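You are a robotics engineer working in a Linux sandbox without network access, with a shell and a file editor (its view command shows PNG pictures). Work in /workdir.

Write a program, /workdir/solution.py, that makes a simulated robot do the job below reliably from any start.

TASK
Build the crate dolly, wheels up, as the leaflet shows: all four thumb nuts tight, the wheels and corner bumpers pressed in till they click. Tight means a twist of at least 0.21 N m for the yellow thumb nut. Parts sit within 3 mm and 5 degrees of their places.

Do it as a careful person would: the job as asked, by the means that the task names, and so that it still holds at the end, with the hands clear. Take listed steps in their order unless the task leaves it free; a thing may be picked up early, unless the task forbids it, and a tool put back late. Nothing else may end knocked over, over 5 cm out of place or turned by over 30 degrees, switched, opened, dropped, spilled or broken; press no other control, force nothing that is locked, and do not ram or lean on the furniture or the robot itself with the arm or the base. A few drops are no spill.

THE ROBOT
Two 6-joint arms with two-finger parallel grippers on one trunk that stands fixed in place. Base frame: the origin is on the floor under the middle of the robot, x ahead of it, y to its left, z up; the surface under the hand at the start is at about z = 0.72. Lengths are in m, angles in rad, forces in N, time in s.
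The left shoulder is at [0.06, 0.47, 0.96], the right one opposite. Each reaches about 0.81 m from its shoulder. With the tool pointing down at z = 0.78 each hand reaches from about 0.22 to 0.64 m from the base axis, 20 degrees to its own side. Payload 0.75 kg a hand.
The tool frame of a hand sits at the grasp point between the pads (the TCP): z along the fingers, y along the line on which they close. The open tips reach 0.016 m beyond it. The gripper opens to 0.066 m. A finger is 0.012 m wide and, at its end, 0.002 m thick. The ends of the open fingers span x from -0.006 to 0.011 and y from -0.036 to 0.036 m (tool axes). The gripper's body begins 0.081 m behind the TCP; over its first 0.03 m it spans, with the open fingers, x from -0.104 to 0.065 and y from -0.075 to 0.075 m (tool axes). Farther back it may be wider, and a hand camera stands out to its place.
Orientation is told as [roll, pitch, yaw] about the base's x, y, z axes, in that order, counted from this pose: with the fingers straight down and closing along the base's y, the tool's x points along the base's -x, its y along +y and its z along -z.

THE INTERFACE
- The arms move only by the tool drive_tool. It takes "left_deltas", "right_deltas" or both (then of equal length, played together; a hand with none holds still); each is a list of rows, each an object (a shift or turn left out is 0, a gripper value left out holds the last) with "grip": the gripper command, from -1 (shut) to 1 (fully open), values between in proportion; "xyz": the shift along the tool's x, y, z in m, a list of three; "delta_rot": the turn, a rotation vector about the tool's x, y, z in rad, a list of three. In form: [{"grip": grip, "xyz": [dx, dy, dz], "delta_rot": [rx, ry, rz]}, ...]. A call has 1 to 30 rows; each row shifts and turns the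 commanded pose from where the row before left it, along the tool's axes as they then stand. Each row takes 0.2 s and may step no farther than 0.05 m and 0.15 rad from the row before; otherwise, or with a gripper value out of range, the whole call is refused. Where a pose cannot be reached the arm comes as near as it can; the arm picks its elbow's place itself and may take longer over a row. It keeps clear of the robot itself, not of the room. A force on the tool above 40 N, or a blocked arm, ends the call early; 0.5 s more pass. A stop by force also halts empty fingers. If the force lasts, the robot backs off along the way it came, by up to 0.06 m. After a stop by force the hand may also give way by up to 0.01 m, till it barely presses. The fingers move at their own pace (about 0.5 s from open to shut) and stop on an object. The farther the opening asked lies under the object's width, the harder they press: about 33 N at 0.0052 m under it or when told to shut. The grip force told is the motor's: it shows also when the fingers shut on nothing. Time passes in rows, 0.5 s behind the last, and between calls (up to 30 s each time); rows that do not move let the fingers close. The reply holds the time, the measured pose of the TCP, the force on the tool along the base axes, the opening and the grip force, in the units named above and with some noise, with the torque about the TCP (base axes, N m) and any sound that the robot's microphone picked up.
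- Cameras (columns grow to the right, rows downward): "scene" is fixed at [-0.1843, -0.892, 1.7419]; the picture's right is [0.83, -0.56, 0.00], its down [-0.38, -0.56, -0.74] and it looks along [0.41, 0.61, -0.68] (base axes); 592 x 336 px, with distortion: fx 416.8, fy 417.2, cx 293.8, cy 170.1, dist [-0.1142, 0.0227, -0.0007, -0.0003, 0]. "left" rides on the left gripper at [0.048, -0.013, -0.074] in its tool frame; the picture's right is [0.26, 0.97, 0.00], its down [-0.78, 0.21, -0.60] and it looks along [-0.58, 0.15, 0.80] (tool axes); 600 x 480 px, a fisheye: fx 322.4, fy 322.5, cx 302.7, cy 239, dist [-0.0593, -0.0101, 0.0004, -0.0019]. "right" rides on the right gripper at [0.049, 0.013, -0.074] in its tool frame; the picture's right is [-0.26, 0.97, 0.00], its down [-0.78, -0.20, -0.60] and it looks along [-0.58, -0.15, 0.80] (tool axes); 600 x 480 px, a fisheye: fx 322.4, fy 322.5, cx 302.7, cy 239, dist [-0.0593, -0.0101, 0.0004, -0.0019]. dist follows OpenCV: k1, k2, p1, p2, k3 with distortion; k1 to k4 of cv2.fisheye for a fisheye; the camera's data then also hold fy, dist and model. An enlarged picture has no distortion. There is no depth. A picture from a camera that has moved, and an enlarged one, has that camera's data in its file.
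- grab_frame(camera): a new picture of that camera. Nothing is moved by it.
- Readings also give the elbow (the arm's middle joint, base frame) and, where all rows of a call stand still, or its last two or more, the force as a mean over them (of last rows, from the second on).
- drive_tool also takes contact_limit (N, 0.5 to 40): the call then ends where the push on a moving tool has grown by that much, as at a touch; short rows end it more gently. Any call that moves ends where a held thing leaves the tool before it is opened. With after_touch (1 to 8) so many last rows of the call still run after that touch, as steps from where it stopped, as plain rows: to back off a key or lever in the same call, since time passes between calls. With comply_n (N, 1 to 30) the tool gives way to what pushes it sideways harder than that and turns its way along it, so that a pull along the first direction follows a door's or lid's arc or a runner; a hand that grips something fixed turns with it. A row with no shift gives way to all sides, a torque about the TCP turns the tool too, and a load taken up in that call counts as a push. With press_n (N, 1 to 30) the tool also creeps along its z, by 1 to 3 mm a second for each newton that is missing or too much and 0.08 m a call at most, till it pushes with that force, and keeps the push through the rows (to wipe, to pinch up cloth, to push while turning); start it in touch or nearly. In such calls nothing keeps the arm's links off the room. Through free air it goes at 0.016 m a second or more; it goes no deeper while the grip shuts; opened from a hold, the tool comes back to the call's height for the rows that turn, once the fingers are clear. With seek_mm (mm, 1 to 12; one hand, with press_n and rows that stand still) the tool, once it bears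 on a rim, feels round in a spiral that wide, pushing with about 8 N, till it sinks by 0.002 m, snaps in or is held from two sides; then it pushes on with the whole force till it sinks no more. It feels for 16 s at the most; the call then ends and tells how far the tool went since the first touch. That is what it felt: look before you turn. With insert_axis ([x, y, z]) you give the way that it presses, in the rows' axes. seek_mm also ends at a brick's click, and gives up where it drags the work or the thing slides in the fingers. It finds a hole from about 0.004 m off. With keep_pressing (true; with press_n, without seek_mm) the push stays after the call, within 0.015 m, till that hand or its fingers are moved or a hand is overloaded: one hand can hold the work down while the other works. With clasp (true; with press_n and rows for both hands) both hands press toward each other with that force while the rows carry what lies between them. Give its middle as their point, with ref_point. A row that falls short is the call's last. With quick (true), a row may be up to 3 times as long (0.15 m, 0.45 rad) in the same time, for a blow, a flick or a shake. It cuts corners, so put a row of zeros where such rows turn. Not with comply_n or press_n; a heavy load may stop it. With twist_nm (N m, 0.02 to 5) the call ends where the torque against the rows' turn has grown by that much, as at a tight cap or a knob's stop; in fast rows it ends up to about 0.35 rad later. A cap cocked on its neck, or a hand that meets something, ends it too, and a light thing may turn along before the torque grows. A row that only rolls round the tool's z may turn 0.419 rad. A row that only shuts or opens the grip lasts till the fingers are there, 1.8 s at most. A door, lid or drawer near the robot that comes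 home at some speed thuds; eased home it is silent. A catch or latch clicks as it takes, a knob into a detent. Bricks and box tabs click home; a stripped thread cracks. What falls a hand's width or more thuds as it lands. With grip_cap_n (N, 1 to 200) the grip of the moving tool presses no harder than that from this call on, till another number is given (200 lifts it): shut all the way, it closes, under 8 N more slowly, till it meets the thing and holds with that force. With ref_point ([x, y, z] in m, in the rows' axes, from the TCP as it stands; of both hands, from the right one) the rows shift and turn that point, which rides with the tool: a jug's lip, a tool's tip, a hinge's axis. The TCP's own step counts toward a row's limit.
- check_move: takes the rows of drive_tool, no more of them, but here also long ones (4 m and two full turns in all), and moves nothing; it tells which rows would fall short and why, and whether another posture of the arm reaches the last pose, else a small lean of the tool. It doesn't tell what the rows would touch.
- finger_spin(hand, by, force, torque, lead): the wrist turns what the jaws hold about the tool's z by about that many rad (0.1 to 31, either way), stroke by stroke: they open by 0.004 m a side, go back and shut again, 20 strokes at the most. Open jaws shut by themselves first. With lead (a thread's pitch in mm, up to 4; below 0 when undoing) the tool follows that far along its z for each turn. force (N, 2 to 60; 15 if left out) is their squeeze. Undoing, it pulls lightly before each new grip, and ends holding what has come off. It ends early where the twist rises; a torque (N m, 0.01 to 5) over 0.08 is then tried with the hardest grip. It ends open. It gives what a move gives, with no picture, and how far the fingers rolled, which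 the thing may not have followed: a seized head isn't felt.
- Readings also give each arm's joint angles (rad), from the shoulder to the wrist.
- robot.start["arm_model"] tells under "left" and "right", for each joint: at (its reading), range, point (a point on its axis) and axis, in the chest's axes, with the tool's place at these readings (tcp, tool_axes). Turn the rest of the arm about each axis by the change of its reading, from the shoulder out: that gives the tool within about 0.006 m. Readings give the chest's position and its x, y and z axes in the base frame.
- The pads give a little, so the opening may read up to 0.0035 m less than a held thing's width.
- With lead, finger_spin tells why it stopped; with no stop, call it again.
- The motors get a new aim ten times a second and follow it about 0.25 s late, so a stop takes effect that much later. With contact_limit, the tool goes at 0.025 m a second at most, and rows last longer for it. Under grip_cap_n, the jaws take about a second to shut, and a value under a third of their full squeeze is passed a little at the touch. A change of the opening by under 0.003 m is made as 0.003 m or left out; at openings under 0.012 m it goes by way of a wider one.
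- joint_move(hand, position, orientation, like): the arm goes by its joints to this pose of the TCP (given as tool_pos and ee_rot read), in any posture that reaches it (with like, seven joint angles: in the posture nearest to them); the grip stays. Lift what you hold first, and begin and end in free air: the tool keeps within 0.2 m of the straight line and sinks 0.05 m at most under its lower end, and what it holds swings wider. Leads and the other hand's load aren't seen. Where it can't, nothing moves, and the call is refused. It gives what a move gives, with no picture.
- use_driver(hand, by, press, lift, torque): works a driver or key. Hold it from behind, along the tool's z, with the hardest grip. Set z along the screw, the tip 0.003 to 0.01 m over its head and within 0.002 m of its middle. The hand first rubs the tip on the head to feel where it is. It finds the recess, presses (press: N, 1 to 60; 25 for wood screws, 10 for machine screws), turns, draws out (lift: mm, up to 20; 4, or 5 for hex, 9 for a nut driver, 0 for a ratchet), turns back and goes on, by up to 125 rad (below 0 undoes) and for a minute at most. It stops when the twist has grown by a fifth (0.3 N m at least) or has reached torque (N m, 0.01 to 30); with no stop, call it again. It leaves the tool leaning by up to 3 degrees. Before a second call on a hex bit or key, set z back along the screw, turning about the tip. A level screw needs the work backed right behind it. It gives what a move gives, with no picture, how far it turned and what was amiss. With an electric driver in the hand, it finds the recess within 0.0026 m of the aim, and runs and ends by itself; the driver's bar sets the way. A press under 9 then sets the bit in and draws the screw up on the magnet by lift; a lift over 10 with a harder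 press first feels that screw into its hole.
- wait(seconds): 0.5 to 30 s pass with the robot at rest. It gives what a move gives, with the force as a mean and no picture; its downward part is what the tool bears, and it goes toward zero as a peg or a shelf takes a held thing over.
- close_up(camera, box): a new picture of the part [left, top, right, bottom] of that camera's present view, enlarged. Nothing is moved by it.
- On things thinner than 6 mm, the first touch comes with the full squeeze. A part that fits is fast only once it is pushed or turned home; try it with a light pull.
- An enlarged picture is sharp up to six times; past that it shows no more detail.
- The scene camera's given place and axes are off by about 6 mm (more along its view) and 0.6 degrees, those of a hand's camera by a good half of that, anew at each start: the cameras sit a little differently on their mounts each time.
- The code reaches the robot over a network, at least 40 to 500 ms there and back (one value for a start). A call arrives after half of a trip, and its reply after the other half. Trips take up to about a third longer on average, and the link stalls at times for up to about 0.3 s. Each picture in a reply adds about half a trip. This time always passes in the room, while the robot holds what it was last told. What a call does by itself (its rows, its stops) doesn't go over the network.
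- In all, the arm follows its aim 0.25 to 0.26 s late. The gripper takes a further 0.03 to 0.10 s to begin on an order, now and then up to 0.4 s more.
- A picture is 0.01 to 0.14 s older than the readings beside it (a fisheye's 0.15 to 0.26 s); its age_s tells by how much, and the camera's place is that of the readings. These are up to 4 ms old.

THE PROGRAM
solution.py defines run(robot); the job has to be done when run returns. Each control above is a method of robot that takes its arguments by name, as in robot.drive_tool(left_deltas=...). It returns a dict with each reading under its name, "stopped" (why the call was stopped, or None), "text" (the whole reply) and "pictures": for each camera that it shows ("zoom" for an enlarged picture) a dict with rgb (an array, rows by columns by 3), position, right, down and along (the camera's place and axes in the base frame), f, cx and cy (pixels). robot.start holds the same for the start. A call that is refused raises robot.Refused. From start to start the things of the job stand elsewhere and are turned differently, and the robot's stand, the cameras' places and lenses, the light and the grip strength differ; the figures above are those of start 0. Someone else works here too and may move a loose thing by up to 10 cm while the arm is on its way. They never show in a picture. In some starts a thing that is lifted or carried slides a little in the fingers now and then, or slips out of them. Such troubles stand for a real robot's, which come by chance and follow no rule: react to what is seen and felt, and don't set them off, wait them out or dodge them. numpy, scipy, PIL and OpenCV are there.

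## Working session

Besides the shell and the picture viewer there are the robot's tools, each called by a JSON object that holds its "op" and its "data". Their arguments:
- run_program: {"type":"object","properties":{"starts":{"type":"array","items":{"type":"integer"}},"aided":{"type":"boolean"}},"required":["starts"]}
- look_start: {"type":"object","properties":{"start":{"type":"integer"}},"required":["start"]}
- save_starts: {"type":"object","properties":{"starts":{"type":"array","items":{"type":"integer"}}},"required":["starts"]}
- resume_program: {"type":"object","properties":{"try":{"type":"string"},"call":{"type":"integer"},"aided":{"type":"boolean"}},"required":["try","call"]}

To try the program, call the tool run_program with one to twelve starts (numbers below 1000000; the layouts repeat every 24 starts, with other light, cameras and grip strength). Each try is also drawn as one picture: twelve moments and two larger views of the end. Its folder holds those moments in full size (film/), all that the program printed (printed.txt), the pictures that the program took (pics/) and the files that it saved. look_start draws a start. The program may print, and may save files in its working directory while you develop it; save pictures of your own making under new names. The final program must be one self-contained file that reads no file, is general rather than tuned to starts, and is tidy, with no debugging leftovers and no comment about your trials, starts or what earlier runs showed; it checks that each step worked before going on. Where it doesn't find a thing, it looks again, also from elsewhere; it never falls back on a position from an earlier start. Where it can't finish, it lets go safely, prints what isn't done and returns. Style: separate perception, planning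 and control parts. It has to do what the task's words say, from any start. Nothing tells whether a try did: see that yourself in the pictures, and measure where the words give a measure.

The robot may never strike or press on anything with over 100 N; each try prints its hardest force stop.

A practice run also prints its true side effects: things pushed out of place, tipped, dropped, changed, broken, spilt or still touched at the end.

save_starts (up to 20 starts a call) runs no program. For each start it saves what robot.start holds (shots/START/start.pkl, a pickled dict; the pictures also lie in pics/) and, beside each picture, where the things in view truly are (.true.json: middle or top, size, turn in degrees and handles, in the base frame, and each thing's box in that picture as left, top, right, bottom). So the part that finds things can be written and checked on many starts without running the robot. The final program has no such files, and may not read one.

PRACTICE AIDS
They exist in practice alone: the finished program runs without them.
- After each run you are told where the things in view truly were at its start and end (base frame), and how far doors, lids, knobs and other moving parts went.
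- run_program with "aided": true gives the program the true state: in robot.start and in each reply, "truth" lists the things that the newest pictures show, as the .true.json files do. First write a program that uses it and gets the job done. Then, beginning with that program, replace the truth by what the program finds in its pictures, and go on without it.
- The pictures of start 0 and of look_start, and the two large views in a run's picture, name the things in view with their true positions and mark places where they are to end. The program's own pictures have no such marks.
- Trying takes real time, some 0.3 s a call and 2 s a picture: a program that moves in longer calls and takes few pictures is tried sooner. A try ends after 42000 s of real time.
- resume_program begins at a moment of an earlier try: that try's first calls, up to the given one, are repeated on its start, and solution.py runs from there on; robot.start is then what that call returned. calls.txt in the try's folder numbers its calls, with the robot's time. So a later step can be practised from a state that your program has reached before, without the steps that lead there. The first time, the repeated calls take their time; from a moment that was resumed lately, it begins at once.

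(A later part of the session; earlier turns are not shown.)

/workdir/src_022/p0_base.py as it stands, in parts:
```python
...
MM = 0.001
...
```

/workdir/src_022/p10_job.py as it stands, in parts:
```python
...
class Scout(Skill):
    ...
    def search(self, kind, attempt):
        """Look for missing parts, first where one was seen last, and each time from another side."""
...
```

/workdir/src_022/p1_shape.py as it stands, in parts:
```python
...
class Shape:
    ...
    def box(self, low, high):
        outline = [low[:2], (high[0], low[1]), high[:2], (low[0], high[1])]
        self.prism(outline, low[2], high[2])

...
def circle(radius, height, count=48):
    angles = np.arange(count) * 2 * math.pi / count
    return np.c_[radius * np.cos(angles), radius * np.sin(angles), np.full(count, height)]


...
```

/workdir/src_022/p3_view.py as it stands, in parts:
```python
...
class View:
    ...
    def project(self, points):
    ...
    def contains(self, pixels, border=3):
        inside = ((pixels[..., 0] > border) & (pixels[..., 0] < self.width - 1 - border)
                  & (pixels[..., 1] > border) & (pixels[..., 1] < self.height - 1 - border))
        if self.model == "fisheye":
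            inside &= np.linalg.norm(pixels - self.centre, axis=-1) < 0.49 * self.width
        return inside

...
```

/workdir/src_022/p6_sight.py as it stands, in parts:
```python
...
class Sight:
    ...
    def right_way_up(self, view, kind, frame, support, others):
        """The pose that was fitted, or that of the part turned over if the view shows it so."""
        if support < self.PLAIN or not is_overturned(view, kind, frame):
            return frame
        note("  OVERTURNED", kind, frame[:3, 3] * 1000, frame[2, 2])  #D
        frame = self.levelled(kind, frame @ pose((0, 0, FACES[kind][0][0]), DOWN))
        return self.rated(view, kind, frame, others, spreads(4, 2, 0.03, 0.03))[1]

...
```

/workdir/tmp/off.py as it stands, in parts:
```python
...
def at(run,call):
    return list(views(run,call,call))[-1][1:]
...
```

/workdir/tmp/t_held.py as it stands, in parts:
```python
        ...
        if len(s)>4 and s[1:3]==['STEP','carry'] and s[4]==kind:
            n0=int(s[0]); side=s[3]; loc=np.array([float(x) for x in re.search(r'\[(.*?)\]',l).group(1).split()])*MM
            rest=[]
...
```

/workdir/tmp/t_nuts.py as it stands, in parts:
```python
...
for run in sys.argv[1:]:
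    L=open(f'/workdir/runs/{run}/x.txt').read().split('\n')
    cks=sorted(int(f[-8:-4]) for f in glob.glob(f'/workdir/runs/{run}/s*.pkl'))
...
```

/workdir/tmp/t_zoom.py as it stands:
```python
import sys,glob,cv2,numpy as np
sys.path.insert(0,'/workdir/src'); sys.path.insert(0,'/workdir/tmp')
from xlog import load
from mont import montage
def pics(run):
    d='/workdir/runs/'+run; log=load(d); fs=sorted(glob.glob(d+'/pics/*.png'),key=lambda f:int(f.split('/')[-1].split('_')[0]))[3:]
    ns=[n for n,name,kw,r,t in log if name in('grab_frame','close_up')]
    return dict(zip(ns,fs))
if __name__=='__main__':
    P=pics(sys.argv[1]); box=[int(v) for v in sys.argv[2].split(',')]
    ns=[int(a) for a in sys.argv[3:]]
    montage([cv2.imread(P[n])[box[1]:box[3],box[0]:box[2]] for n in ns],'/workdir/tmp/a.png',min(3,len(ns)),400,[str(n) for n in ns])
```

```bash
cd /workdir/tmp; cat > t_ov.py <<'EOF'
from off import *
import re
ims=[]
for a in sys.argv[1:]:
    run,c=a.split(':'); c=int(c); job,v=at(run,c)
    l=[l for l in open(f'/workdir/runs/{run}/x.txt') if l.startswith(f'{c} ') and 'OVERTURNED' in l][0]
    p=np.array([float(x) for x in re.search(r'\[(.*?)\]',l).group(1).split()])*MM
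    x,y=v.project(p+(0,0,.01*(1 if l.split()[-1][0]!='-' else -1))).astype(int)
    im=cv2.copyMakeBorder(v.rgb[:,:,::-1],70,70,70,70,0)[y:y+140,x:x+140]
    im=(255*(im/255.)**0.6).astype(np.uint8)
    im=cv2.resize(im,(375,375),interpolation=cv2.INTER_CUBIC); cv2.putText(im,a[-7:],(10,30),0,1,(0,255,255),2); ims.append(im)
while len(ims)%4: ims.append(ims[0]*0)
cv2.imwrite('a.png',np.vstack([np.hstack(ims[k:k+4]) for k in range(0,len(ims),4)]))
EOF
grep -H OVERTURNED ../runs/022_start*/x.txt | cut -c1-120; python3 t_ov.py 022_start67:278 022_start67:791 022_start69:1199 022_start69:1202 022_start63:1005 022_start63:1161 022_start63:1012 022_start63:1123
```

```text
../runs/022_start63/x.txt:1005   OVERTURNED bumper [376.1 489.3 719.9] 1.00
../runs/022_start63/x.txt:1012   OVERTURNED bumper [ 516.5 -435.6  719.6] 1.00
../runs/022_start63/x.txt:1123   OVERTURNED bumper [ 518.  -434.8  741.3] -1.00
../runs/022_start63/x.txt:1161   OVERTURNED bumper [377.2 488.1 742.1] -1.00
../runs/022_start67/x.txt:278   OVERTURNED nut [ 474.4 -404.4  725.7] 1.00
../runs/022_start67/x.txt:791   OVERTURNED nut [ 474.7 -405.   744.8] -1.00
../runs/022_start69/x.txt:1199   OVERTURNED bumper [ 668.6 -436.7  723.1] 0.99
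../runs/022_start69/x.txt:1202   OVERTURNED bumper [ 672.9 -436.3  742.3] -0.98
```

View /workdir/tmp/a.png

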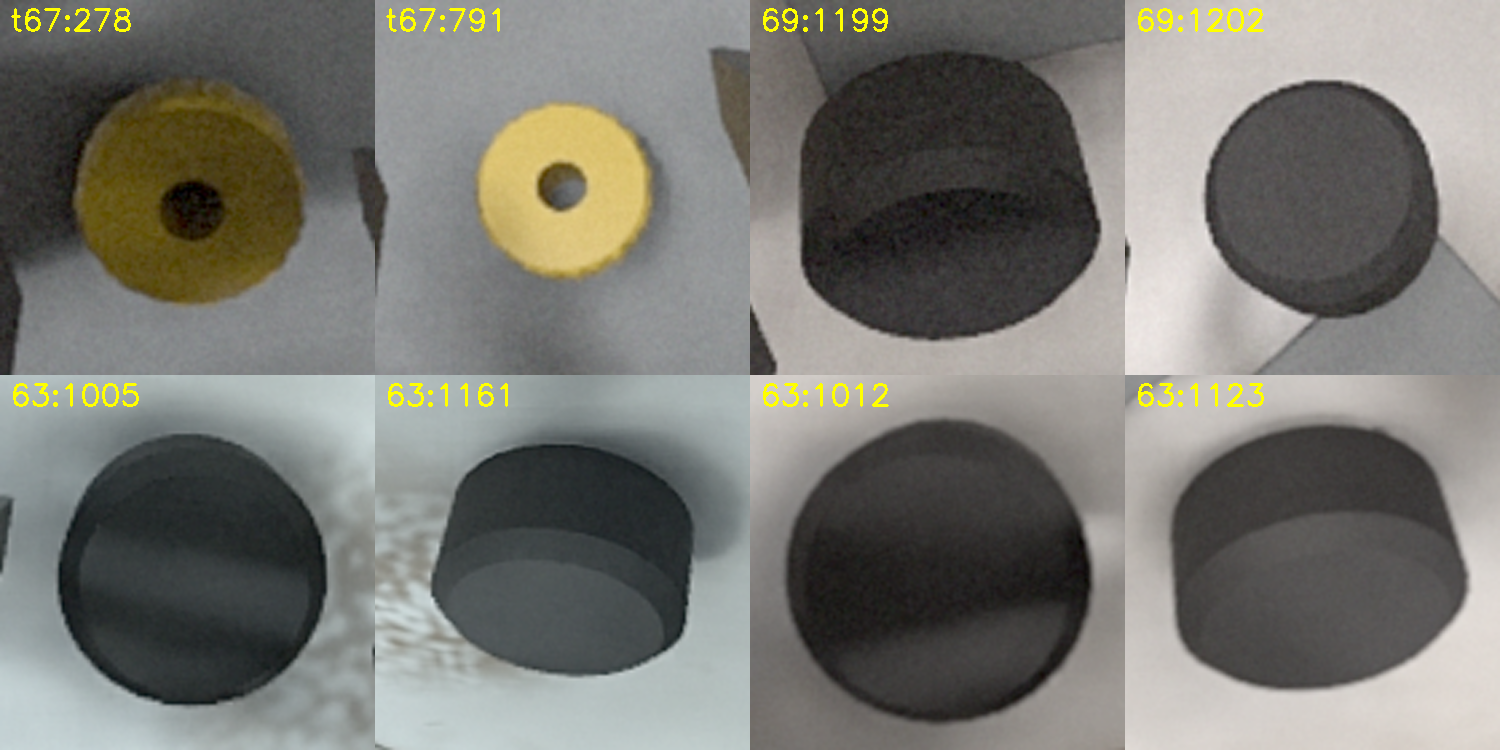

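```bash
cd /workdir; p(){ echo "== $1"; awk -v a=$2 -v b=$3 '$1>=a && $1<=b' runs/022_start$1/x.txt | grep -v "anchor mat" | cut -c1-140; }; p 71 682 740; p 71 797 835 | grep -v anchor; cd tmp; python3 t_ins.py 022 nut
```

```text
== 71
682   anchor deck 0.55 1138 [ 0.3 -0.2  0.9 -0.  -1.5  1.5] 
682   refit nut 0.72 85 [-0.5 -0.1 -0.5 -1.1  5.  -0.7]
682   verify nut near right [ 0.5 -0.1  5.1]
682 CHECKPOINT t=1028 cpu=62
682 STEP carry left nut [-20.1 386.1  -0.1] grip 0 cost 1.7 to near left
685 go right 24 [ 305.  -500.   955.7] lean 0 q [-1.3 -3.2 22.7  0.3 12.1 -1.1] miss [ 4.8 -2.1  1.4  2.7 -0.   4.6]
686 go left 16 [474.  351.4 789.3] lean 0 q [-2.6  5.3 17.7 -0.5  8.6 15.5] miss [ 1.5 -0.8  1.5  1.9 -6.3  0.7]
687   anchor deck 0.52 626 [ 1.8  0.4 -1.3 -2.5  2.1 -2. ] 
687   refit nut 0.70 85 [ 0.3 -0.2  0.3 -0.4  1.  -8.8]
689   anchor deck 0.51 501 [-0.6 -0.6  0.   0.4  4.4 -4.4] 
689   refit nut 0.66 97 [-0.4  0.3  0.6 -0.8 -0.2 -0.1]
694   at grip [ 0.3 -0.1  0.9 -0.3  0.3  0.2]
695   gripped 28.10 32.80
697 go left 14 [355.5  60.4 822.7] lean 2 q [-9.2  6.9 13.4 -0.8 11.5 21.3] miss [ 1.3  2.   0.   4.  -0.2  5.1]
698   anchor deck 0.46 1056 [ 2.5 -0.1 -0.3 -2.1 -4.7  2.3] 
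698   refit nut 0.42 84 [ -0.6   0.2  -0.   11.2 -26.8   0. ]
698   refit nut 0.41 85 [ -1.1  -0.4  -1.2   2.6 -41.8  -0.3]
698   refit nut 0.42 77 [ -1.3  -0.4  -1.5 -17.3 182.   -0.9]
698   refit nut 0.19 74 [-0.5 -0.1 -1.9 -1.7 32.5  0.3]
698   refit nut 0.16 81 [  2.3   0.4  -1.7   0.5 -18.   -0.6]
698   refit nut 0.17 76 [ -6.5  -0.2   4.2   2.4 -37.8  -1.2]
698   refit nut 0.17 101 [  1.   -0.    0.2   0.5 -30.2  -2.5]
698   refit nut 0.37 79 [ -1.    0.3  -0.8   2.1 -19.8   0.9]
698   refit nut 0.34 84 [ -2.    0.4  -1.    3.3 -20.5   1.3]
698   refit nut 0.36 83 [ -2.3   0.1  -0.4   4.  -30.3   0.3]
698   refit nut 0.26 82 [ -1.6  -0.3   0.4   1.6 -19.6  -2.5]
698   refit nut 0.21 74 [ -1.5   0.1   0.8   5.6 -81.4   3.5]
700   anchor deck 0.55 1032 [ 0.4  0.5 -0.5 -4.7 12.5  3.6] doubt 2
700   refit nut 0.49 87 [ -0.2  -0.3  -0.7   1.4 -11.9  -0.4]
703   lined up [-0.1  0.4 -1.  -0.2 -4.1 -2.5]
704   lower 9.50 lag 5.18 [-0.7 -0.2 11.6]
705   anchor deck 0.56 1048 [ 0.5 -0.2  0.   1.9  0.9  2.1] 
705   refit nut 0.50 85 [-0.3 -0.2 -0.4 -0.6 -6.6 -0.1]
705   down [ 1.1 14.   4.3] [-0.7 -0.2 11.6]
705   MISS 0 offset [0. 0. 0.] drift [-0. -0. -0.] landing [ 0.5 -0.9 14. ]
707   anchor deck 0.58 1081 [ 0.3 -0.   0.3 -1.7  3.2  0.8] 
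707   refit nut 0.48 87 [-0.2 -0.1 -0.3 -0.6 11.9 -0.3]
712   lined up [ 0.2 -0.1  0.8 -2.9 -2.5 -0.4]
713   lower 9.50 lag 4.61 [-1.3  0.9 10.5]
714   anchor deck 0.57 1047 [ 0.3  0.2 -0.3  0.5  1.5  1.3] 
714   refit nut 0.56 83 [-0.  -0.  -0.  -0.8 -2.3 -0.1]
714   down [ 1.1 14.3  3.6] [-1.3  0.9 10.5]
714   MISS 1 offset [-0.3  0.3  0. ] drift [ 0.2 -0.4  0. ] landing [ 1.1  0.1 14.3]
716   anchor deck 0.58 1075 [-0.   0.   0.  -2.1  3.1  0.5] 
716   refit nut 0.55 79 [-1.2 -0.3 -1.4 -0.  19.2 -0.5]
720   lined up [ 0.   0.1 -0.1  0.6 -1.8  4. ]
721   lower 9.50 lag 3.43 [ 0.9 -0.4  9.4]
722   lower 4.50 lag 8.38 [ 1.   0.5 16.9]
723   anchor deck 0.58 1042 [ 0.5  0.2 -0.2  0.  -1.5  1.7] 
723   refit nut 0.60 79 [-0.6 -0.2 -0.8 -3.7 25.3 -0.6]
723   down [ 1.9 12.2 28.4] [ 1.   0.5 16.9]
723   MISS 2 offset [ 0.  -0.6  0. ] drift [ 0.8 -0.4  0. ] landing [ 0.7 -1.8 12.2]
725   anchor deck 0.59 1059 [ 0.3 -0.2  0.1 -2.1  2.1  0.4] 
725   refit nut 0.59 77 [-0.7 -0.2 -1.  -0.6 16.7 -0.4]
726   lined up [-0.1 -0.4  0.3 -0.8 -5.7  1.6]
727   lower 9.50 lag 1.74 [-0.5  2.   6.5]
728   lower 4.50 lag 6.68 [-6.7  8.6 13.2]
729   anchor deck 0.59 1047 [-0.1  0.1 -0.   0.4 -1.   1. ] 
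729   refit nut 0.68 76 [-0.2 -0.1 -0.3 -1.2 10.2 -0.4]
729   down [ 1.8 10.9 14.4] [-6.7  8.6 13.2]
729   MISS 3 offset [0.4 0.5 0. ] drift [ 1.  -0.9  0. ] landing [ 1.3  1.2 10.9]
731   anchor deck 0.53 1048 [ 0.1 -0.3 -0.1 -1.3  1.1 -0.5] 
731   refit nut 0.62 73 [ 0.2  0.   0.2  1.5 -8.4 -0.1]
732   lined up [ 0.1  0.2 -1.6 -1.7  3.8 -2. ]
733   lower 9.50 lag 1.50 [ 2.2 -2.3  9.1]
734   lower 4.50 lag 6.46 [ 0.6 -0.4 15.4]
735   anchor deck 0.58 1053 [ 0.2  0.2 -0.2  0.  -0.4  1.5] 
735   refit nut 0.64 75 [-0.1  0.   0.   0.3 19.7 -0.7]
735   down [ 1.4 11.1 21.5] [ 0.6 -0.4 15.4]
735   MISS 4 offset [-0.8 -0.1  0. ] drift [ 1.3 -0.7  0. ] landing [ 1.2 -0.9 11.1]
737   anchor deck 0.55 1030 [ 0.   0.1  0.2 -2.7  1.7  0.3] 
737   refit nut 0.63 74 [ 0.   0.   0.1  1.1  0.2 -0.3]
== 71
797   refit nut 0.61 79 [-0.1 -0.  -0.1 -1.6 10.2 -0.4]
797   down [ 1.7 10.9 12.7] [-0.2  0.8 15.3]
797   MISS 11 offset [0.4 1.3 0. ] drift [ 1.5 -1.1  0. ] landing [ 1.5  0.9 10.9]
797 TROUBLE the near left nut does not go on
797 CHECKPOINT t=1163 cpu=74
798 go left 6 [318.8  60.1 817.9] lean 1 q [-10.    6.1  15.   -0.2  10.3  17.5] miss [ 2.5 -0.6  1.9 -5.3 -5.4  4.5]
799   refit nut 0.56 86 [  2.2   1.6   4.   24.4 -48.8   0.7]
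804   refit nut 0.48 93 [  2.   -0.3   0.7  -2.8 -43.3   1.9]
804 CHECKPOINT t=1173 cpu=75
804 STEP carry left nut [-106.9   74.7    0.6] grip 1 cost 1.9 to near left
806 go left 6 [316.3  59.3 815.8] lean 8 q [-9.4  6.6 14.2 -1.8 11.4 21.5] miss [ 0.4 -0.5  1.3 -0.4 -2.8 -2.4]
807   refit nut 0.51 83 [ 0.1  0.   0.5 23.9 -0.4 -3.1]
809   refit nut 0.41 96 [-0.2 -0.1 -0.7 -7.7 14.1 -0.5]
814   at grip [ 0.1 -0.   1.1  1.2 -2.7  2.4]
815   gripped 28.90 33.00
818 go left 30 [367.4  59.6 823.9] lean 6 q [-9.4  6.5 14.2  0.3 10.1 -8.2] miss [ 2.2 -0.7  2.7 -6.1 -6.3  1.2]
820   refit nut 0.46 79 [ 1.5 -0.2  0.7 -1.5  4.9 -0.1]
822   refit nut 0.56 79 [-0.3  0.1  0.6 -3.9 -3.5 -0. ]
825   lined up [ 0.  -0.5  0.5 -2.5 -0.2 -2.9]
826   lower 9.50 lag 5.57 [ 0.8  0.2 11.2]
827   refit nut 0.51 84 [-0.4 -0.   0.5 -6.5  6.8 -0.3]
827   down [ 0.7 15.1 10.9] [ 0.8  0.2 11.2]
827   MISS 0 offset [0. 0. 0.] drift [-0. -0. -0.] landing [-0.4 -0.6 15.1]
829   refit nut 0.55 86 [ 0.1  0.  -0.1 -2.8  8.6 -0.2]
833   lined up [-0.2  0.1 -0.8  2.4 -0.1 -1.2]
834   lower 9.50 lag 1.48 [-0.3 -0.2  3.3]
835   lower 4.50 lag 4.05 [-0.6  1.4 10.8]
60 
  269 l g0 c0.0 f l: | l10:5 d(0.4 14.5 12) | l10:4 d(0.3 12.8 8) | d(0.3 8.1 39) 
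  413 r g0 c0.0 f r: | l10:4 d(0.7 11.8 22) | l10:6 d(1.4 16.2 8) | l4:4 d(0.6 8.6 26) 
  538 r g7 c1.3 n r: | l4:4 d(0.3 7.9 11) 
  654 l g1 c1.8 n l: | l10:6 d(2.9 15.3 8) | l10:5 d(0.7 14.9 14) | l10:5 d(0. 14.1 32) | d(1.7 8.2 24)
61 
62 
  265 l g0 c0.0 f l: | l4:4 d(1.5 8.8 41) 
  383 r g0 c1.0 n r: | d(0.7 7.7 39) 
  508 l g0 c2.4 n l: | d(1. 7.8 26) 
  651 r g1 c0.1 f r: | d(0.6 7.5 19)
63 
  286 r g0 c0.0 f r: | d(0.4 8.6 26) 
  396 l g7 c0.3 f l: | d(0.9 8.2 9) 
  424 r g2 c2.4 n r: | | d(1. 7.2 22) 
  575 l g16 c4.3 n l: | d(0.2 7.9 14)
64 
  317 r g0 c0.0 f r: | l10:5 d(0.8 15.4 11) | l10:5 d(0.8 15.4 6) | l10:6 d(1.9 15.8 10) | d(0.5 8.3 31) 
  462 l g0 c0.0 f l: | l10:7 d(1.9 16.4 8) | l10:7 d(1. 16.2 8) | l10:6 d(1.2 15.7 82) | l4:4 d(1.4 8.5 35) 
  615 r g0 c1.0 n r: | l10:6 d(2. 15.6 11) | l10:5 d(1.7 15.3 9) | l10:5 d(1.4 15.5 20) | d(1.1 7.6 28) 
  800 l g1 c1.2 n l: | l10:6 d(1. 15.5 10) | d(1.3 8. 21)
65 
  216 l g0 c1.0 n l: | l10:7 d(1.9 16.1 10) | l4:4 d(0.9 8.6 35) 
  352 r g0 c1.2 n r: | l4:4 d(1.4 8.7 28) 
  518 r g7 c0.3 f r: | d(1.1 7.4 6) 
  651 l g7 c0.3 f l: | l4:4 d(0.4 7.8 9)
66 
  275 l g1 c0.1 f l: | l10:5 d(0.7 15.3 11) | l10:6 d(2.3 15.7 4) | d(1.5 8.4 25) 
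  411 r g0 c1.0 n r: | l10:6 d(1.3 15.7 4) | l4:4 d(1. 7.9 47) 
  554 l g7 c1.4 n l: | l10:6 d(1.8 15.6 9) | l4:4 d(0.6 8. 4) 
  709 r g1 c0.1 f r: | l10:6 d(1.6 16. 5) | d(1.3 8. 25)
67 
  272 r g0 c0.0 f r: T:the nut lies otherwise than it 
  278 l g0 c1.0 n l: | l10:5 d(0.6 14.6 4) | d(0.9 8.1 22) 
  411 r g1 c1.8 f r: | l10:5 d(0.5 14.4 20) | l10:5 d(1.4 14.5 15) | d(1.2 6.6 12) 
  592 l g5 c10.2 n r: | l10:6 d(4.1 15.3 12) | l10:6 d(2. 15.3 13) | l10:6 d(1.7 15.4 14) | l4:4 d(1.7 7.7 12) 
  791 r g3 c1.8 f l: | l10:4 d(3.3 14.5 7) | | l10:4 d(2.3 14.5 9) | l10:6 d(3.5 16.1 12) | l10:6 d(2.5 15.6
68 
69 
  353 r g0 c0.0 f r: | l10:7 d(0.9 16.6 7) | l10:6 d(2.3 16.4 34) | l10:5 d(0.4 15.8 95) | l10:6 d(1.2 16.3 9) | d(1.8 8.7 22) 
  500 l g0 c0.7 f l: | d(0.8 9. 34) 
  618 l g7 c1.7 n l: | d(0.8 8.1 18) 
  750 r g7 c1.8 n r: | l4:4 d(0.6 8.4 18)
70 
  417 r g0 c0.0 f r: | l10:5 d(1.2 14.7 6) | d(0.5 8. 31) 
  550 l g0 c1.0 n l: | l10:6 d(1.2 15.4 11) | l4:4 d(0.4 8.3 31) 
  687 r g1 c1.2 n r: | d(1.1 9. 26) 
  841 l g1 c0.2 f l: | l10:6 d(1.1 14.3 10) | l10:4 d(0.8 13.9 17) | l10:5 d(1.1 14.3 14) | l10:4 d(0.8 13.7 6) | l10:4 d(0.2 13.9 9) | l10:4 d(1.6 13.9 9) | d(2.9 6.8 14)
71 
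  297 r g0 c0.0 f r: | d(1.5 8.4 18) 
  423 l g1 c0.3 f l: | l4:4 d(1.3 8.5 15) 
  549 r g1 c1.1 n r: | l4:4 d(0.9 7.7 9) 
  682 l g0 c1.7 n l: | l10:5 d(1.1 14. 4) | l10:5 d(1.1 14.3 4) | l4:8 d(1.9 12.2 28) | l4:7 d(1.8 10.9 14) | l4:6 d(1.4 11.1 22) | l4:7 d(2.9 11. 10) | l4:6 d(0.5 11.3 11) | l4:6 d(1.3 11.1 10) | l4:7 d(1.6 11.1 8) | l4:7 d(1.1 11. 10) | l4:7 d(1.6 11.1 10) | l4:6 d(1.7 10.9 13) T:the near left
```

```bash
cd /workdir/tmp; cat > t_o.py <<'EOF'
import sys,glob,cv2,numpy as np
ims=[]; box=[int(v) for v in sys.argv[1].split(',')]
for a in sys.argv[2:]:
    run,c=a.split(':'); f=sorted(glob.glob(f'/workdir/runs/{run}/o{int(c):04d}_*.jpg'))[0]
    im=cv2.imread(f)[2*box[1]:2*box[3],2*box[0]:2*box[2]]
    im=cv2.resize(im,(500,500),interpolation=cv2.INTER_CUBIC); cv2.putText(im,a[-7:],(10,30),0,1,(0,0,255),2); ims.append(im)
while len(ims)%3: ims.append(ims[0]*0)
cv2.imwrite('a.png',np.vstack([np.hstack(ims[k:k+3]) for k in range(0,len(ims),3)]))
EOF
python3 t_o.py 220,130,380,290 022_start71:700 022_start71:714 022_start71:729 022_start71:797 022_start71:799 022_start71:829
```

```text
(no output)
```

View /workdir/tmp/a.png

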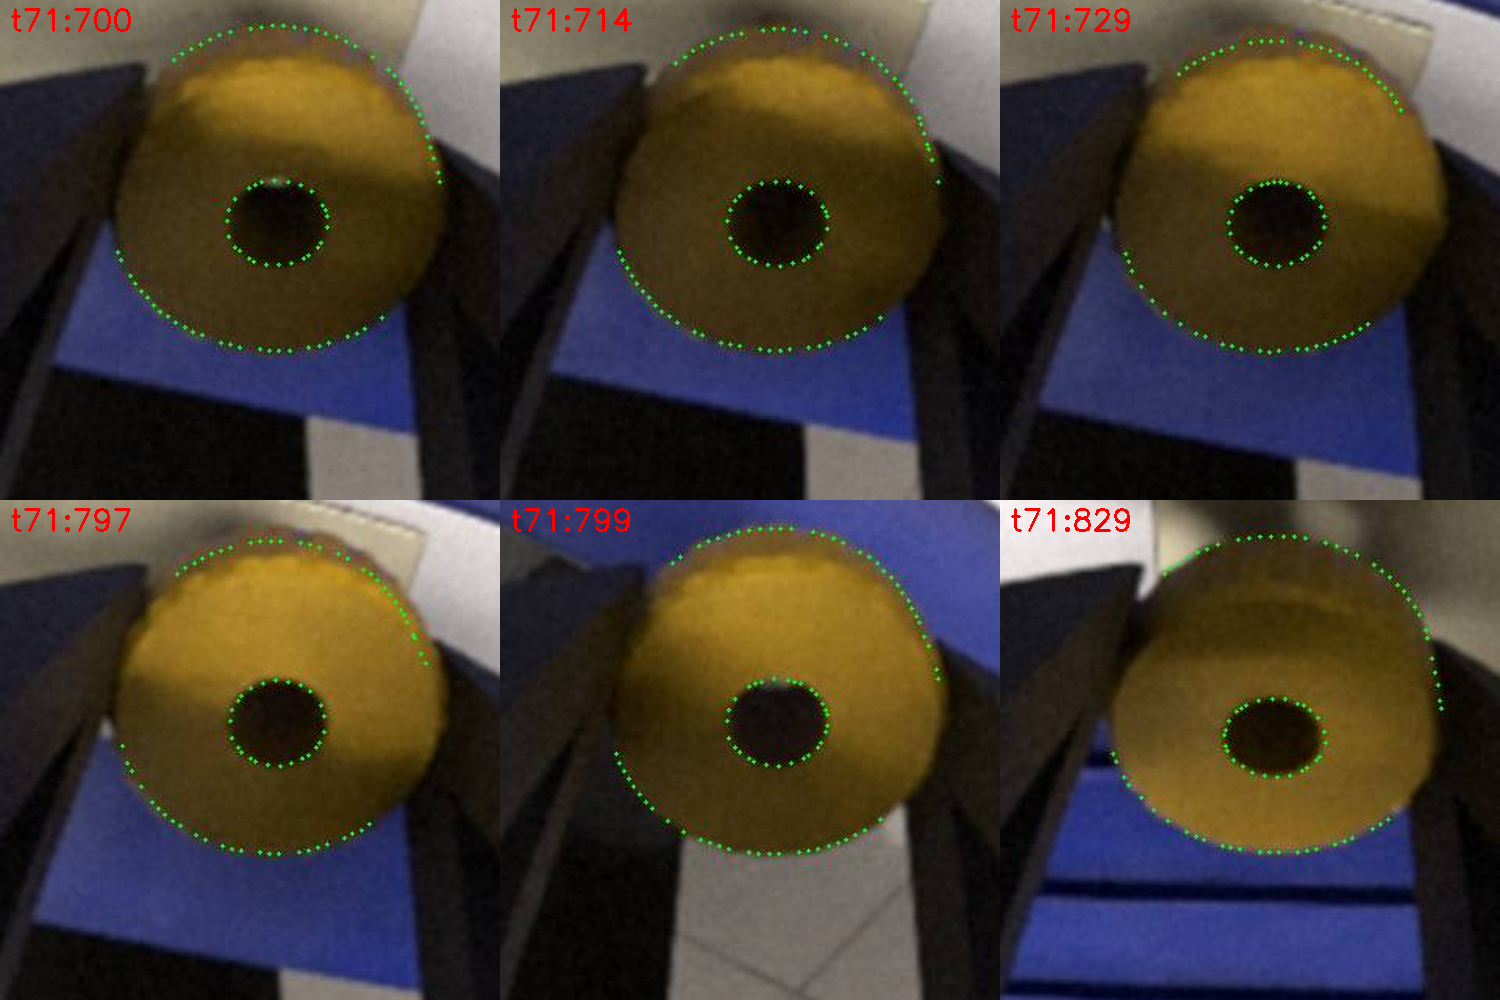

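```bash
cd /workdir/tmp; cat > t_trunk.py <<'EOF'
from off import *
ims=[]
for c in (1122,1129,1131):
    job,v=at('022_start70',c); im=v.rgb[:,:,::-1].copy(); print(v.eye*1000)
    for x,z,col in ((.177,.842,(0,0,255)),(.170,.835,(0,255,0)),(.177,.80,(255,0,0))):
        pts=np.c_[np.full(400,x),np.linspace(-.6,.6,400),np.full(400,z)]
        for p in v.project(pts):
            if v.contains(p): cv2.circle(im,tuple(p.astype(int)),1,col,-1)
    ims.append(im)
cv2.imwrite('a.png',np.hstack(ims))
EOF
python3 t_trunk.py; cat ../src/p4_belief.py; cat t_plan.py; cat t_fake.py; cat ed.py
```

```text
[272.9 170.5 859.1]
[ 174.7 -159.3  899.7]
[ 176.1 -161.7  869.5]
from p0_base import *
from p2_kin import *
from p1b_kit import *
from p3_view import *
# ======================================================================
# Perception: where the hands, the mat and the deck truly are
# ======================================================================

class Belief:
    """A Kalman filter over the errors of both arms' readings and the poses of the mat and deck.

    An arm's error is an offset of each joint, a give in proportion to its load,
    and a small rest that is forgotten as the joint moves on.
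    """

    OFFSET = np.array([15, 15, 25, 25, 30, 25]) * 1e-3
    GIVE = np.array([0, 15, 15, 15, 15, 0]) * 1e-3
    REST = np.array([1.5, 1.5, 2, 2.5, 2.5, 2.5]) * 1e-3
    MEMORY = 0.4
    NUDGE = np.array([0.5, 0.5, 0.1, 0.3, 0.5, 2]) * 1e-3
    BLUR = np.array([0.15, 0.15, 0.15, 0.6, 0.6, 0.6]) * 1e-3

    def __init__(self, chains):
        self.chains = chains
        self.slots = {"left": slice(0, 18), "right": slice(18, 36), "mat": slice(36, 42), "deck": slice(42, 48)}
        self.errors = {side: np.zeros((3, 6)) for side in chains}
        self.angles = {}
        self.frames = {}
        self.covariance = np.diag(np.r_[np.tile(np.r_[self.OFFSET, self.GIVE, self.REST], 2), np.zeros(12)] ** 2)

    def weights(self, side, q):
        return np.array([np.ones(6), self.chains[side].loads(q), np.ones(6)])

    def error(self, side, q):
        return (self.errors[side] * self.weights(side, q)).sum(0)

    def true_tool(self, side, q):
        return self.chains[side].forward(q + self.error(side, q))

    def reading_for(self, side, tool):
        """The joint readings at which the tool truly has this pose."""
        q = self.chains[side].solve(tool)
        return q - self.error(side, q)

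    def follow(self, side, q):
        """Forget the rest of the error as far as the arm has moved."""
        kept = np.exp(-np.linalg.norm(q - self.angles.get(side, q)) / self.MEMORY)
        self.angles[side] = q
        rest = np.arange(48)[self.slots[side]][12:]
        self.errors[side][2] *= kept
        self.covariance[rest] *= kept
        self.covariance[:, rest] *= kept
        self.covariance[rest, rest] += (1 - kept ** 2) * self.REST ** 2

    def place(self, name, frame, spread):
        slot = self.slots[name]
        self.frames[name] = frame
        self.covariance[slot] = self.covariance[:, slot] = 0
        self.loosen(name, spread)

    def loosen(self, name, spread):
        slot = self.slots[name]
        self.covariance[slot, slot] += np.diag(np.square(spread))

    def loosen_about(self, name, pivot, angle):
        """The thing may have turned about an upright axis through the pivot."""
        twist = angle * np.r_[np.cross(EZ, self.frames[name][:3, 3] - pivot), EZ]
        self.covariance[self.slots[name], self.slots[name]] += np.outer(twist, twist)

    def tie(self, name, leader, shares):
        """Make a thing's pose as unsure as that of another, and wrong in the same way."""
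        own, other = self.slots[name], self.slots[leader]
        common = np.diag(shares) @ self.covariance[other, other]
        self.covariance[own, own] += common
        self.covariance[own, other] = self.covariance[other, own] = common

    def rates(self, side, name, pivot):
        """How the thing seems to move about the pivot, to the hand's camera, with each unknown."""
        q = self.angles[side]
        _, points, axes = self.chains[side].links(q)
        joints = np.vstack([np.cross(axes, pivot - points).T, axes.T])
        rates = np.zeros((6, 48))
        rates[:, self.slots[side]] = -np.hstack([joints * w for w in self.weights(side, q)])
        if name:
            own = np.eye(6)
            own[:3, 3:] = np.cross(np.eye(3), pivot - self.frames[name][:3, 3]).T
            rates[:, self.slots[name]] = own
        return rates

    def doubted(self, side, name, doubt):
        """The covariance, widened for an arm that has jumped or a deck that has been nudged."""
        extra = np.zeros(48)
        extra[self.slots[side]][12:] = self.REST
        extra[self.slots["deck"]] = self.NUDGE * (name == "deck")
        return self.covariance + np.diag(np.square(doubt * extra))

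    def spread(self, side, name, pivot, doubt=0):
        rates = self.rates(side, name, pivot)
        return rates @ self.doubted(side, name, doubt) @ rates.T + np.diag(self.BLUR ** 2)

    def learn(self, side, name, fit):
        """Take in what a fit tells, with as much doubt as its surprise calls for."""
        def likelihood(doubt):
            prior = self.spread(side, name, fit.pivot, doubt)
            mix = np.eye(6) + fit.information @ prior
            return fit.evidence @ prior @ np.linalg.solve(mix, fit.evidence) - np.linalg.slogdet(mix)[1]

        doubt = max((0, 1, 2, 4, 8), key=lambda d: likelihood(d) - 3 * math.log2(1 + d))
        rates = self.rates(side, name, fit.pivot)
        mix = np.eye(6) + fit.information @ self.spread(side, name, fit.pivot, doubt)
        self.covariance = self.doubted(side, name, doubt)
        gain = self.covariance @ rates.T @ np.linalg.inv(mix)
        step = gain @ fit.evidence
        self.covariance -= gain @ fit.information @ rates @ self.covariance
        self.covariance = (self.covariance + self.covariance.T) / 2
        for key in self.errors:
            self.errors[key] += step[self.slots[key]].reshape(3, 6)
        for key in self.frames:
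            self.frames[key] = twisted(self.frames[key], step[self.slots[key]])
        return doubt
import sys; sys.path.insert(0,'/workdir/src')
from replay import *
from p8_plan import *
from truth import truth
OFF={0:(0,0),2:(0,0),9:(0,0),11:(0,0),17:(0,0),1:(0,-.05),4:(0,.05),20:(0,.05),13:(0,-.1),3:(.05,.05),7:(.05,.05),12:(.05,.05),15:(.05,.05),16:(.05,.05),21:(.05,0),23:(.05,0),8:(.05,-.05),22:(.05,-.05),6:(.05,-.1),5:(.1,.05),14:(.1,.05),18:(.1,.1),19:(.1,-.05),10:(.1,-.1)}
def setup(lay,off=None):
    r,rig,w,s,frames=replay('017_start24'); o=OFF[lay] if off is None else off
    M=pose((.441+o[0],-.03+o[1],.726)); rig.belief.frames['mat']=M; rig.belief.frames['deck']=M@DECK_HOME
    _,parts=pickle.load(open(f'/workdir/tmp/layout{lay}.pkl','rb'))
    for y in (-.172,.172): w.parts.append(Part('brace','mat',pose((BLOCK_X,y,BLOCK_HEIGHT)),.8))
    for k,F in parts:
        if k=='brace' or (k!='wheel' and F[2,2]<.7) or F[0,3]+.441+OFF[lay][0]<.243: continue
        w.parts.append(Part(k,'mat',F,.8))
    return rig,w
def lean(T): return math.degrees(math.acos(-T[2,2]))
def sim(lay,off=None):
    rig,w=setup(lay,off); P=Planner(rig.hands,w); out=[]; t=time.time(); at={s:tool_pose(0,0,(.3,.5*g,.95)) for s,g in (('left',1),('right',-1))}
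    out.append(str([len(w.loose(k)) for k in KINDS])); rises=[]
    def go(h,T):
        r=route(h,at[h.side],T,Relief(w)); at[h.side]=T
        if r is None: out.append('NOROUTE')
        elif h.load: rises.append(max(x[2,3] for x in r))
    for n in range(70):
        stages=w.stages()
        if not stages: break
        if not w.loose(stages[0][0].kind) and not any(s.part for s in stages[0]):
            out.append('MISSING '+stages[0][0].kind)
            for s in stages[0]: s.done=True
            continue
        st=P.next_step(stages)
        if st is None:
            out.append('STUCK '+stages[0][0].kind+str([s.name for s in stages[0]])+str([(p.local[:3,3]*1000).round() for p in w.loose(stages[0][0].kind)]))
            for s in stages[0]: s.done=True
        elif isinstance(st,Shift): rig.belief.frames['deck']=w.mat@resting_deck(st.station); out.append("<<%d,%d p%d>>"%(*np.round(np.array(st.station)*1000),st.pitch))
        elif isinstance(st,Fasten): st.seat.done=True; out.append('f%s%d'%(st.hand.side[0],round(lean(w.deck@st.tool))))
        else:
            h,p=st.hand,st.part; T=w.frame(p)@PICK_TURNS[p.kind][st.turn]@st.grip.tool; a=lean(T); go(h,shifted(T,HOVER*EZ))
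            F=w.deck@st.seat.local if st.seat else w.carrier_frame(st.spot.carrier)@st.spot.local
            p.carrier=h.side; p.local=inverse(st.grip.tool); h.load=p; h.width=st.grip.width
            c=grip_costs(h,p.kind,F,Relief(w))[GRIPS[p.kind].index(st.grip)]; T=F@SYMMETRIES[p.kind][c.argmin()]@st.grip.tool; go(h,shifted(T,HOVER*EZ)); h.load=None
            if st.seat:
                w.put(p,F,'deck'); p.seat=st.seat; st.seat.part=p; st.seat.done=p.kind in('brace','fork'); d=''.join(x[0] for x in st.seat.name.split())
            else: w.put(p,F,st.spot.carrier); p.regrips+=1; d='@%s%d,%d'%(st.spot.carrier[0],*np.round(st.spot.local[:2,3]*1000))
            out.append('%s%s:%s%d/%d%s'%(h.side[0].upper(),p.kind[:2],d,round(a),round(lean(T)),'!%.0f'%st.cost if st.cost>6 else ''))
    print(lay,OFF[lay] if off is None else off,'%.0fs n%d top%.0f'%(time.time()-t,n,max(rises)*1000),' '.join(out),flush=True)
if __name__=='__main__':
    for a in sys.argv[1:]:
        a=a.split(':'); sim(int(a[0]),OFF[int(a[1])] if len(a)>1 else None)
"""smoke test of the control code with an ideal arm and no pictures"""
import sys; sys.path.insert(0,'/workdir/src')
import t_plan, devlog
from t_plan import *
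from p10_job import *
import p10_job
class Refused(Exception): pass
class Robot:
    Refused=Refused
    def __init__(s,start):
        s.start=start; s.cmd={k:read_pose(start,k) for k in SIDES}; s.w={k:.066 for k in SIDES}; s._n=0; s._time=0; s.heard=None; s.spun={}; s.tw=0
    def reply(s):
        r=dict(s.start,stopped=None,text='',heard=s.heard,time=s._time); s.heard=None; s._n+=1
        for k in SIDES:
            h=s.job.rig.hands[k]; T=h.chain.forward(h.chain.solve(s.cmd[k])-h.lead(h.goal)) if s.moved.get(k) else h.chain.forward(h.q)
            r[k+'_tool_pos']=T[:3,3]; r[k+'_ee_rot']=Rotation.from_matrix(T[:3,:3]@DOWN).as_euler('xyz'); r[k+'_width']=s.w[k]; r[k+'_finger_force']=33.
            r[k+'_torque']=-s.tw*T[:3,2]; r[k+'_contact_force']=[0,0,0]
        return r
    def joint_move(s,hand,position,orientation,like):
        s.cmd[hand]=pose(position,Rotation.from_euler('xyz',orientation).as_matrix()@DOWN); s.moved={hand:1}; return s.reply()
    def drive_tool(s,quick=False,**kw):
        s.moved={}; st=s.step
        for k in SIDES:
            rows=kw.get(k+'_deltas')
            if not rows: continue
            assert 1<=len(rows)<=30; s.moved[k]=1
            for row in rows:
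                x,r=np.array(row.get('xyz',[0,0,0.])),np.array(row.get('delta_rot',[0,0,0.]))
                assert np.linalg.norm(x)<=.05 and np.linalg.norm(r)<=(.45 if quick else .15),row
                s.cmd[k]=s.cmd[k]@pose(x,turn(r))
                if isinstance(st,Fasten) and st.seat.kind=='nut' and s.w[k]<.03:
                    s.spun[st.seat]=s.spun.get(st.seat,0)+r[2]; s.tw=max(0,s.spun[st.seat]-37.7)*.75
                if 'grip' in row:
                    assert -1<=row['grip']<=1; s.w[k]=(row['grip']+1)/2*.066; s.tw=0
                    if row['grip']==-1: s.w[k]=st.grip.width-.001 if isinstance(st,Carry) else .011 if isinstance(st,Shift) else .0285 if st.seat.kind=='nut' else 0
        s._time+=.2*len(rows or kw.get('left_deltas'))+.8
        if sys._getframe(4).f_locals.get('force',0).__class__ is int and sys._getframe(4).f_locals.get('force',0)>20: s.heard='snap'
        return s.reply()
def go(lay):
    rig,w=setup(lay); R=Robot(rig.robot.start); job=Job(R); R.job=job; R.step=None
    job.rig.belief.frames.update(rig.belief.frames); job.world.parts=w.parts
    for n in('mat','deck'): job.rig.belief.loosen(n,spreads(1,1,.001,.001))
    S=job.sight; S.look=S.look_at_deck=lambda hand:(setattr(R,'_n',R._n+1),setattr(R,'_time',R._time+.5)); S.locate=lambda v,p,w:(w==3 and job.world.put(p,job.world.carrier_frame(R.step.spot.carrier)@R.step.spot.local),True)[1]; S.locate_load=lambda *a:True
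    def refit(view,part,spread,frame=None):
        if part.kind=='nut': frame=job.world.deck@shifted(part.seat.local,max(0,7.5-R.spun.get(part.seat,0)/6.283*1.25)*MM*EZ)
        return frame,.6
    S.refit=refit; job.find_missing=lambda:False
    old=job.skill_for
    def sf(step): R.step=step; return old(step)
    job.skill_for=sf; p10_job.checkpoint=lambda j:None
    devlog.S.f=open('fake.txt','w'); devlog.S.robot=R
    for h in job.rig.hands.values(): h.restart()
    job.build(); job.finish(); print(lay,'calls',R._n,'time %.0f'%R._time,'troubles',job.troubles)
for a in sys.argv[1:]: go(int(a))
def sub(path, old, new):
    path='/workdir/src/'+path
    s=open(path).read()
    assert s.count(old)==1, (path, old, s.count(old))
    open(path,'w').write(s.replace(old,new))
def between(path, a, b, new):
    path='/workdir/src/'+path
    s=open(path).read()
    assert s.count(a)==1, (path, a, s.count(a))
    i=s.index(a); j=s.index(b,i+1) if b else len(s)
    open(path,'w').write(s[:i]+new+s[j:])
```

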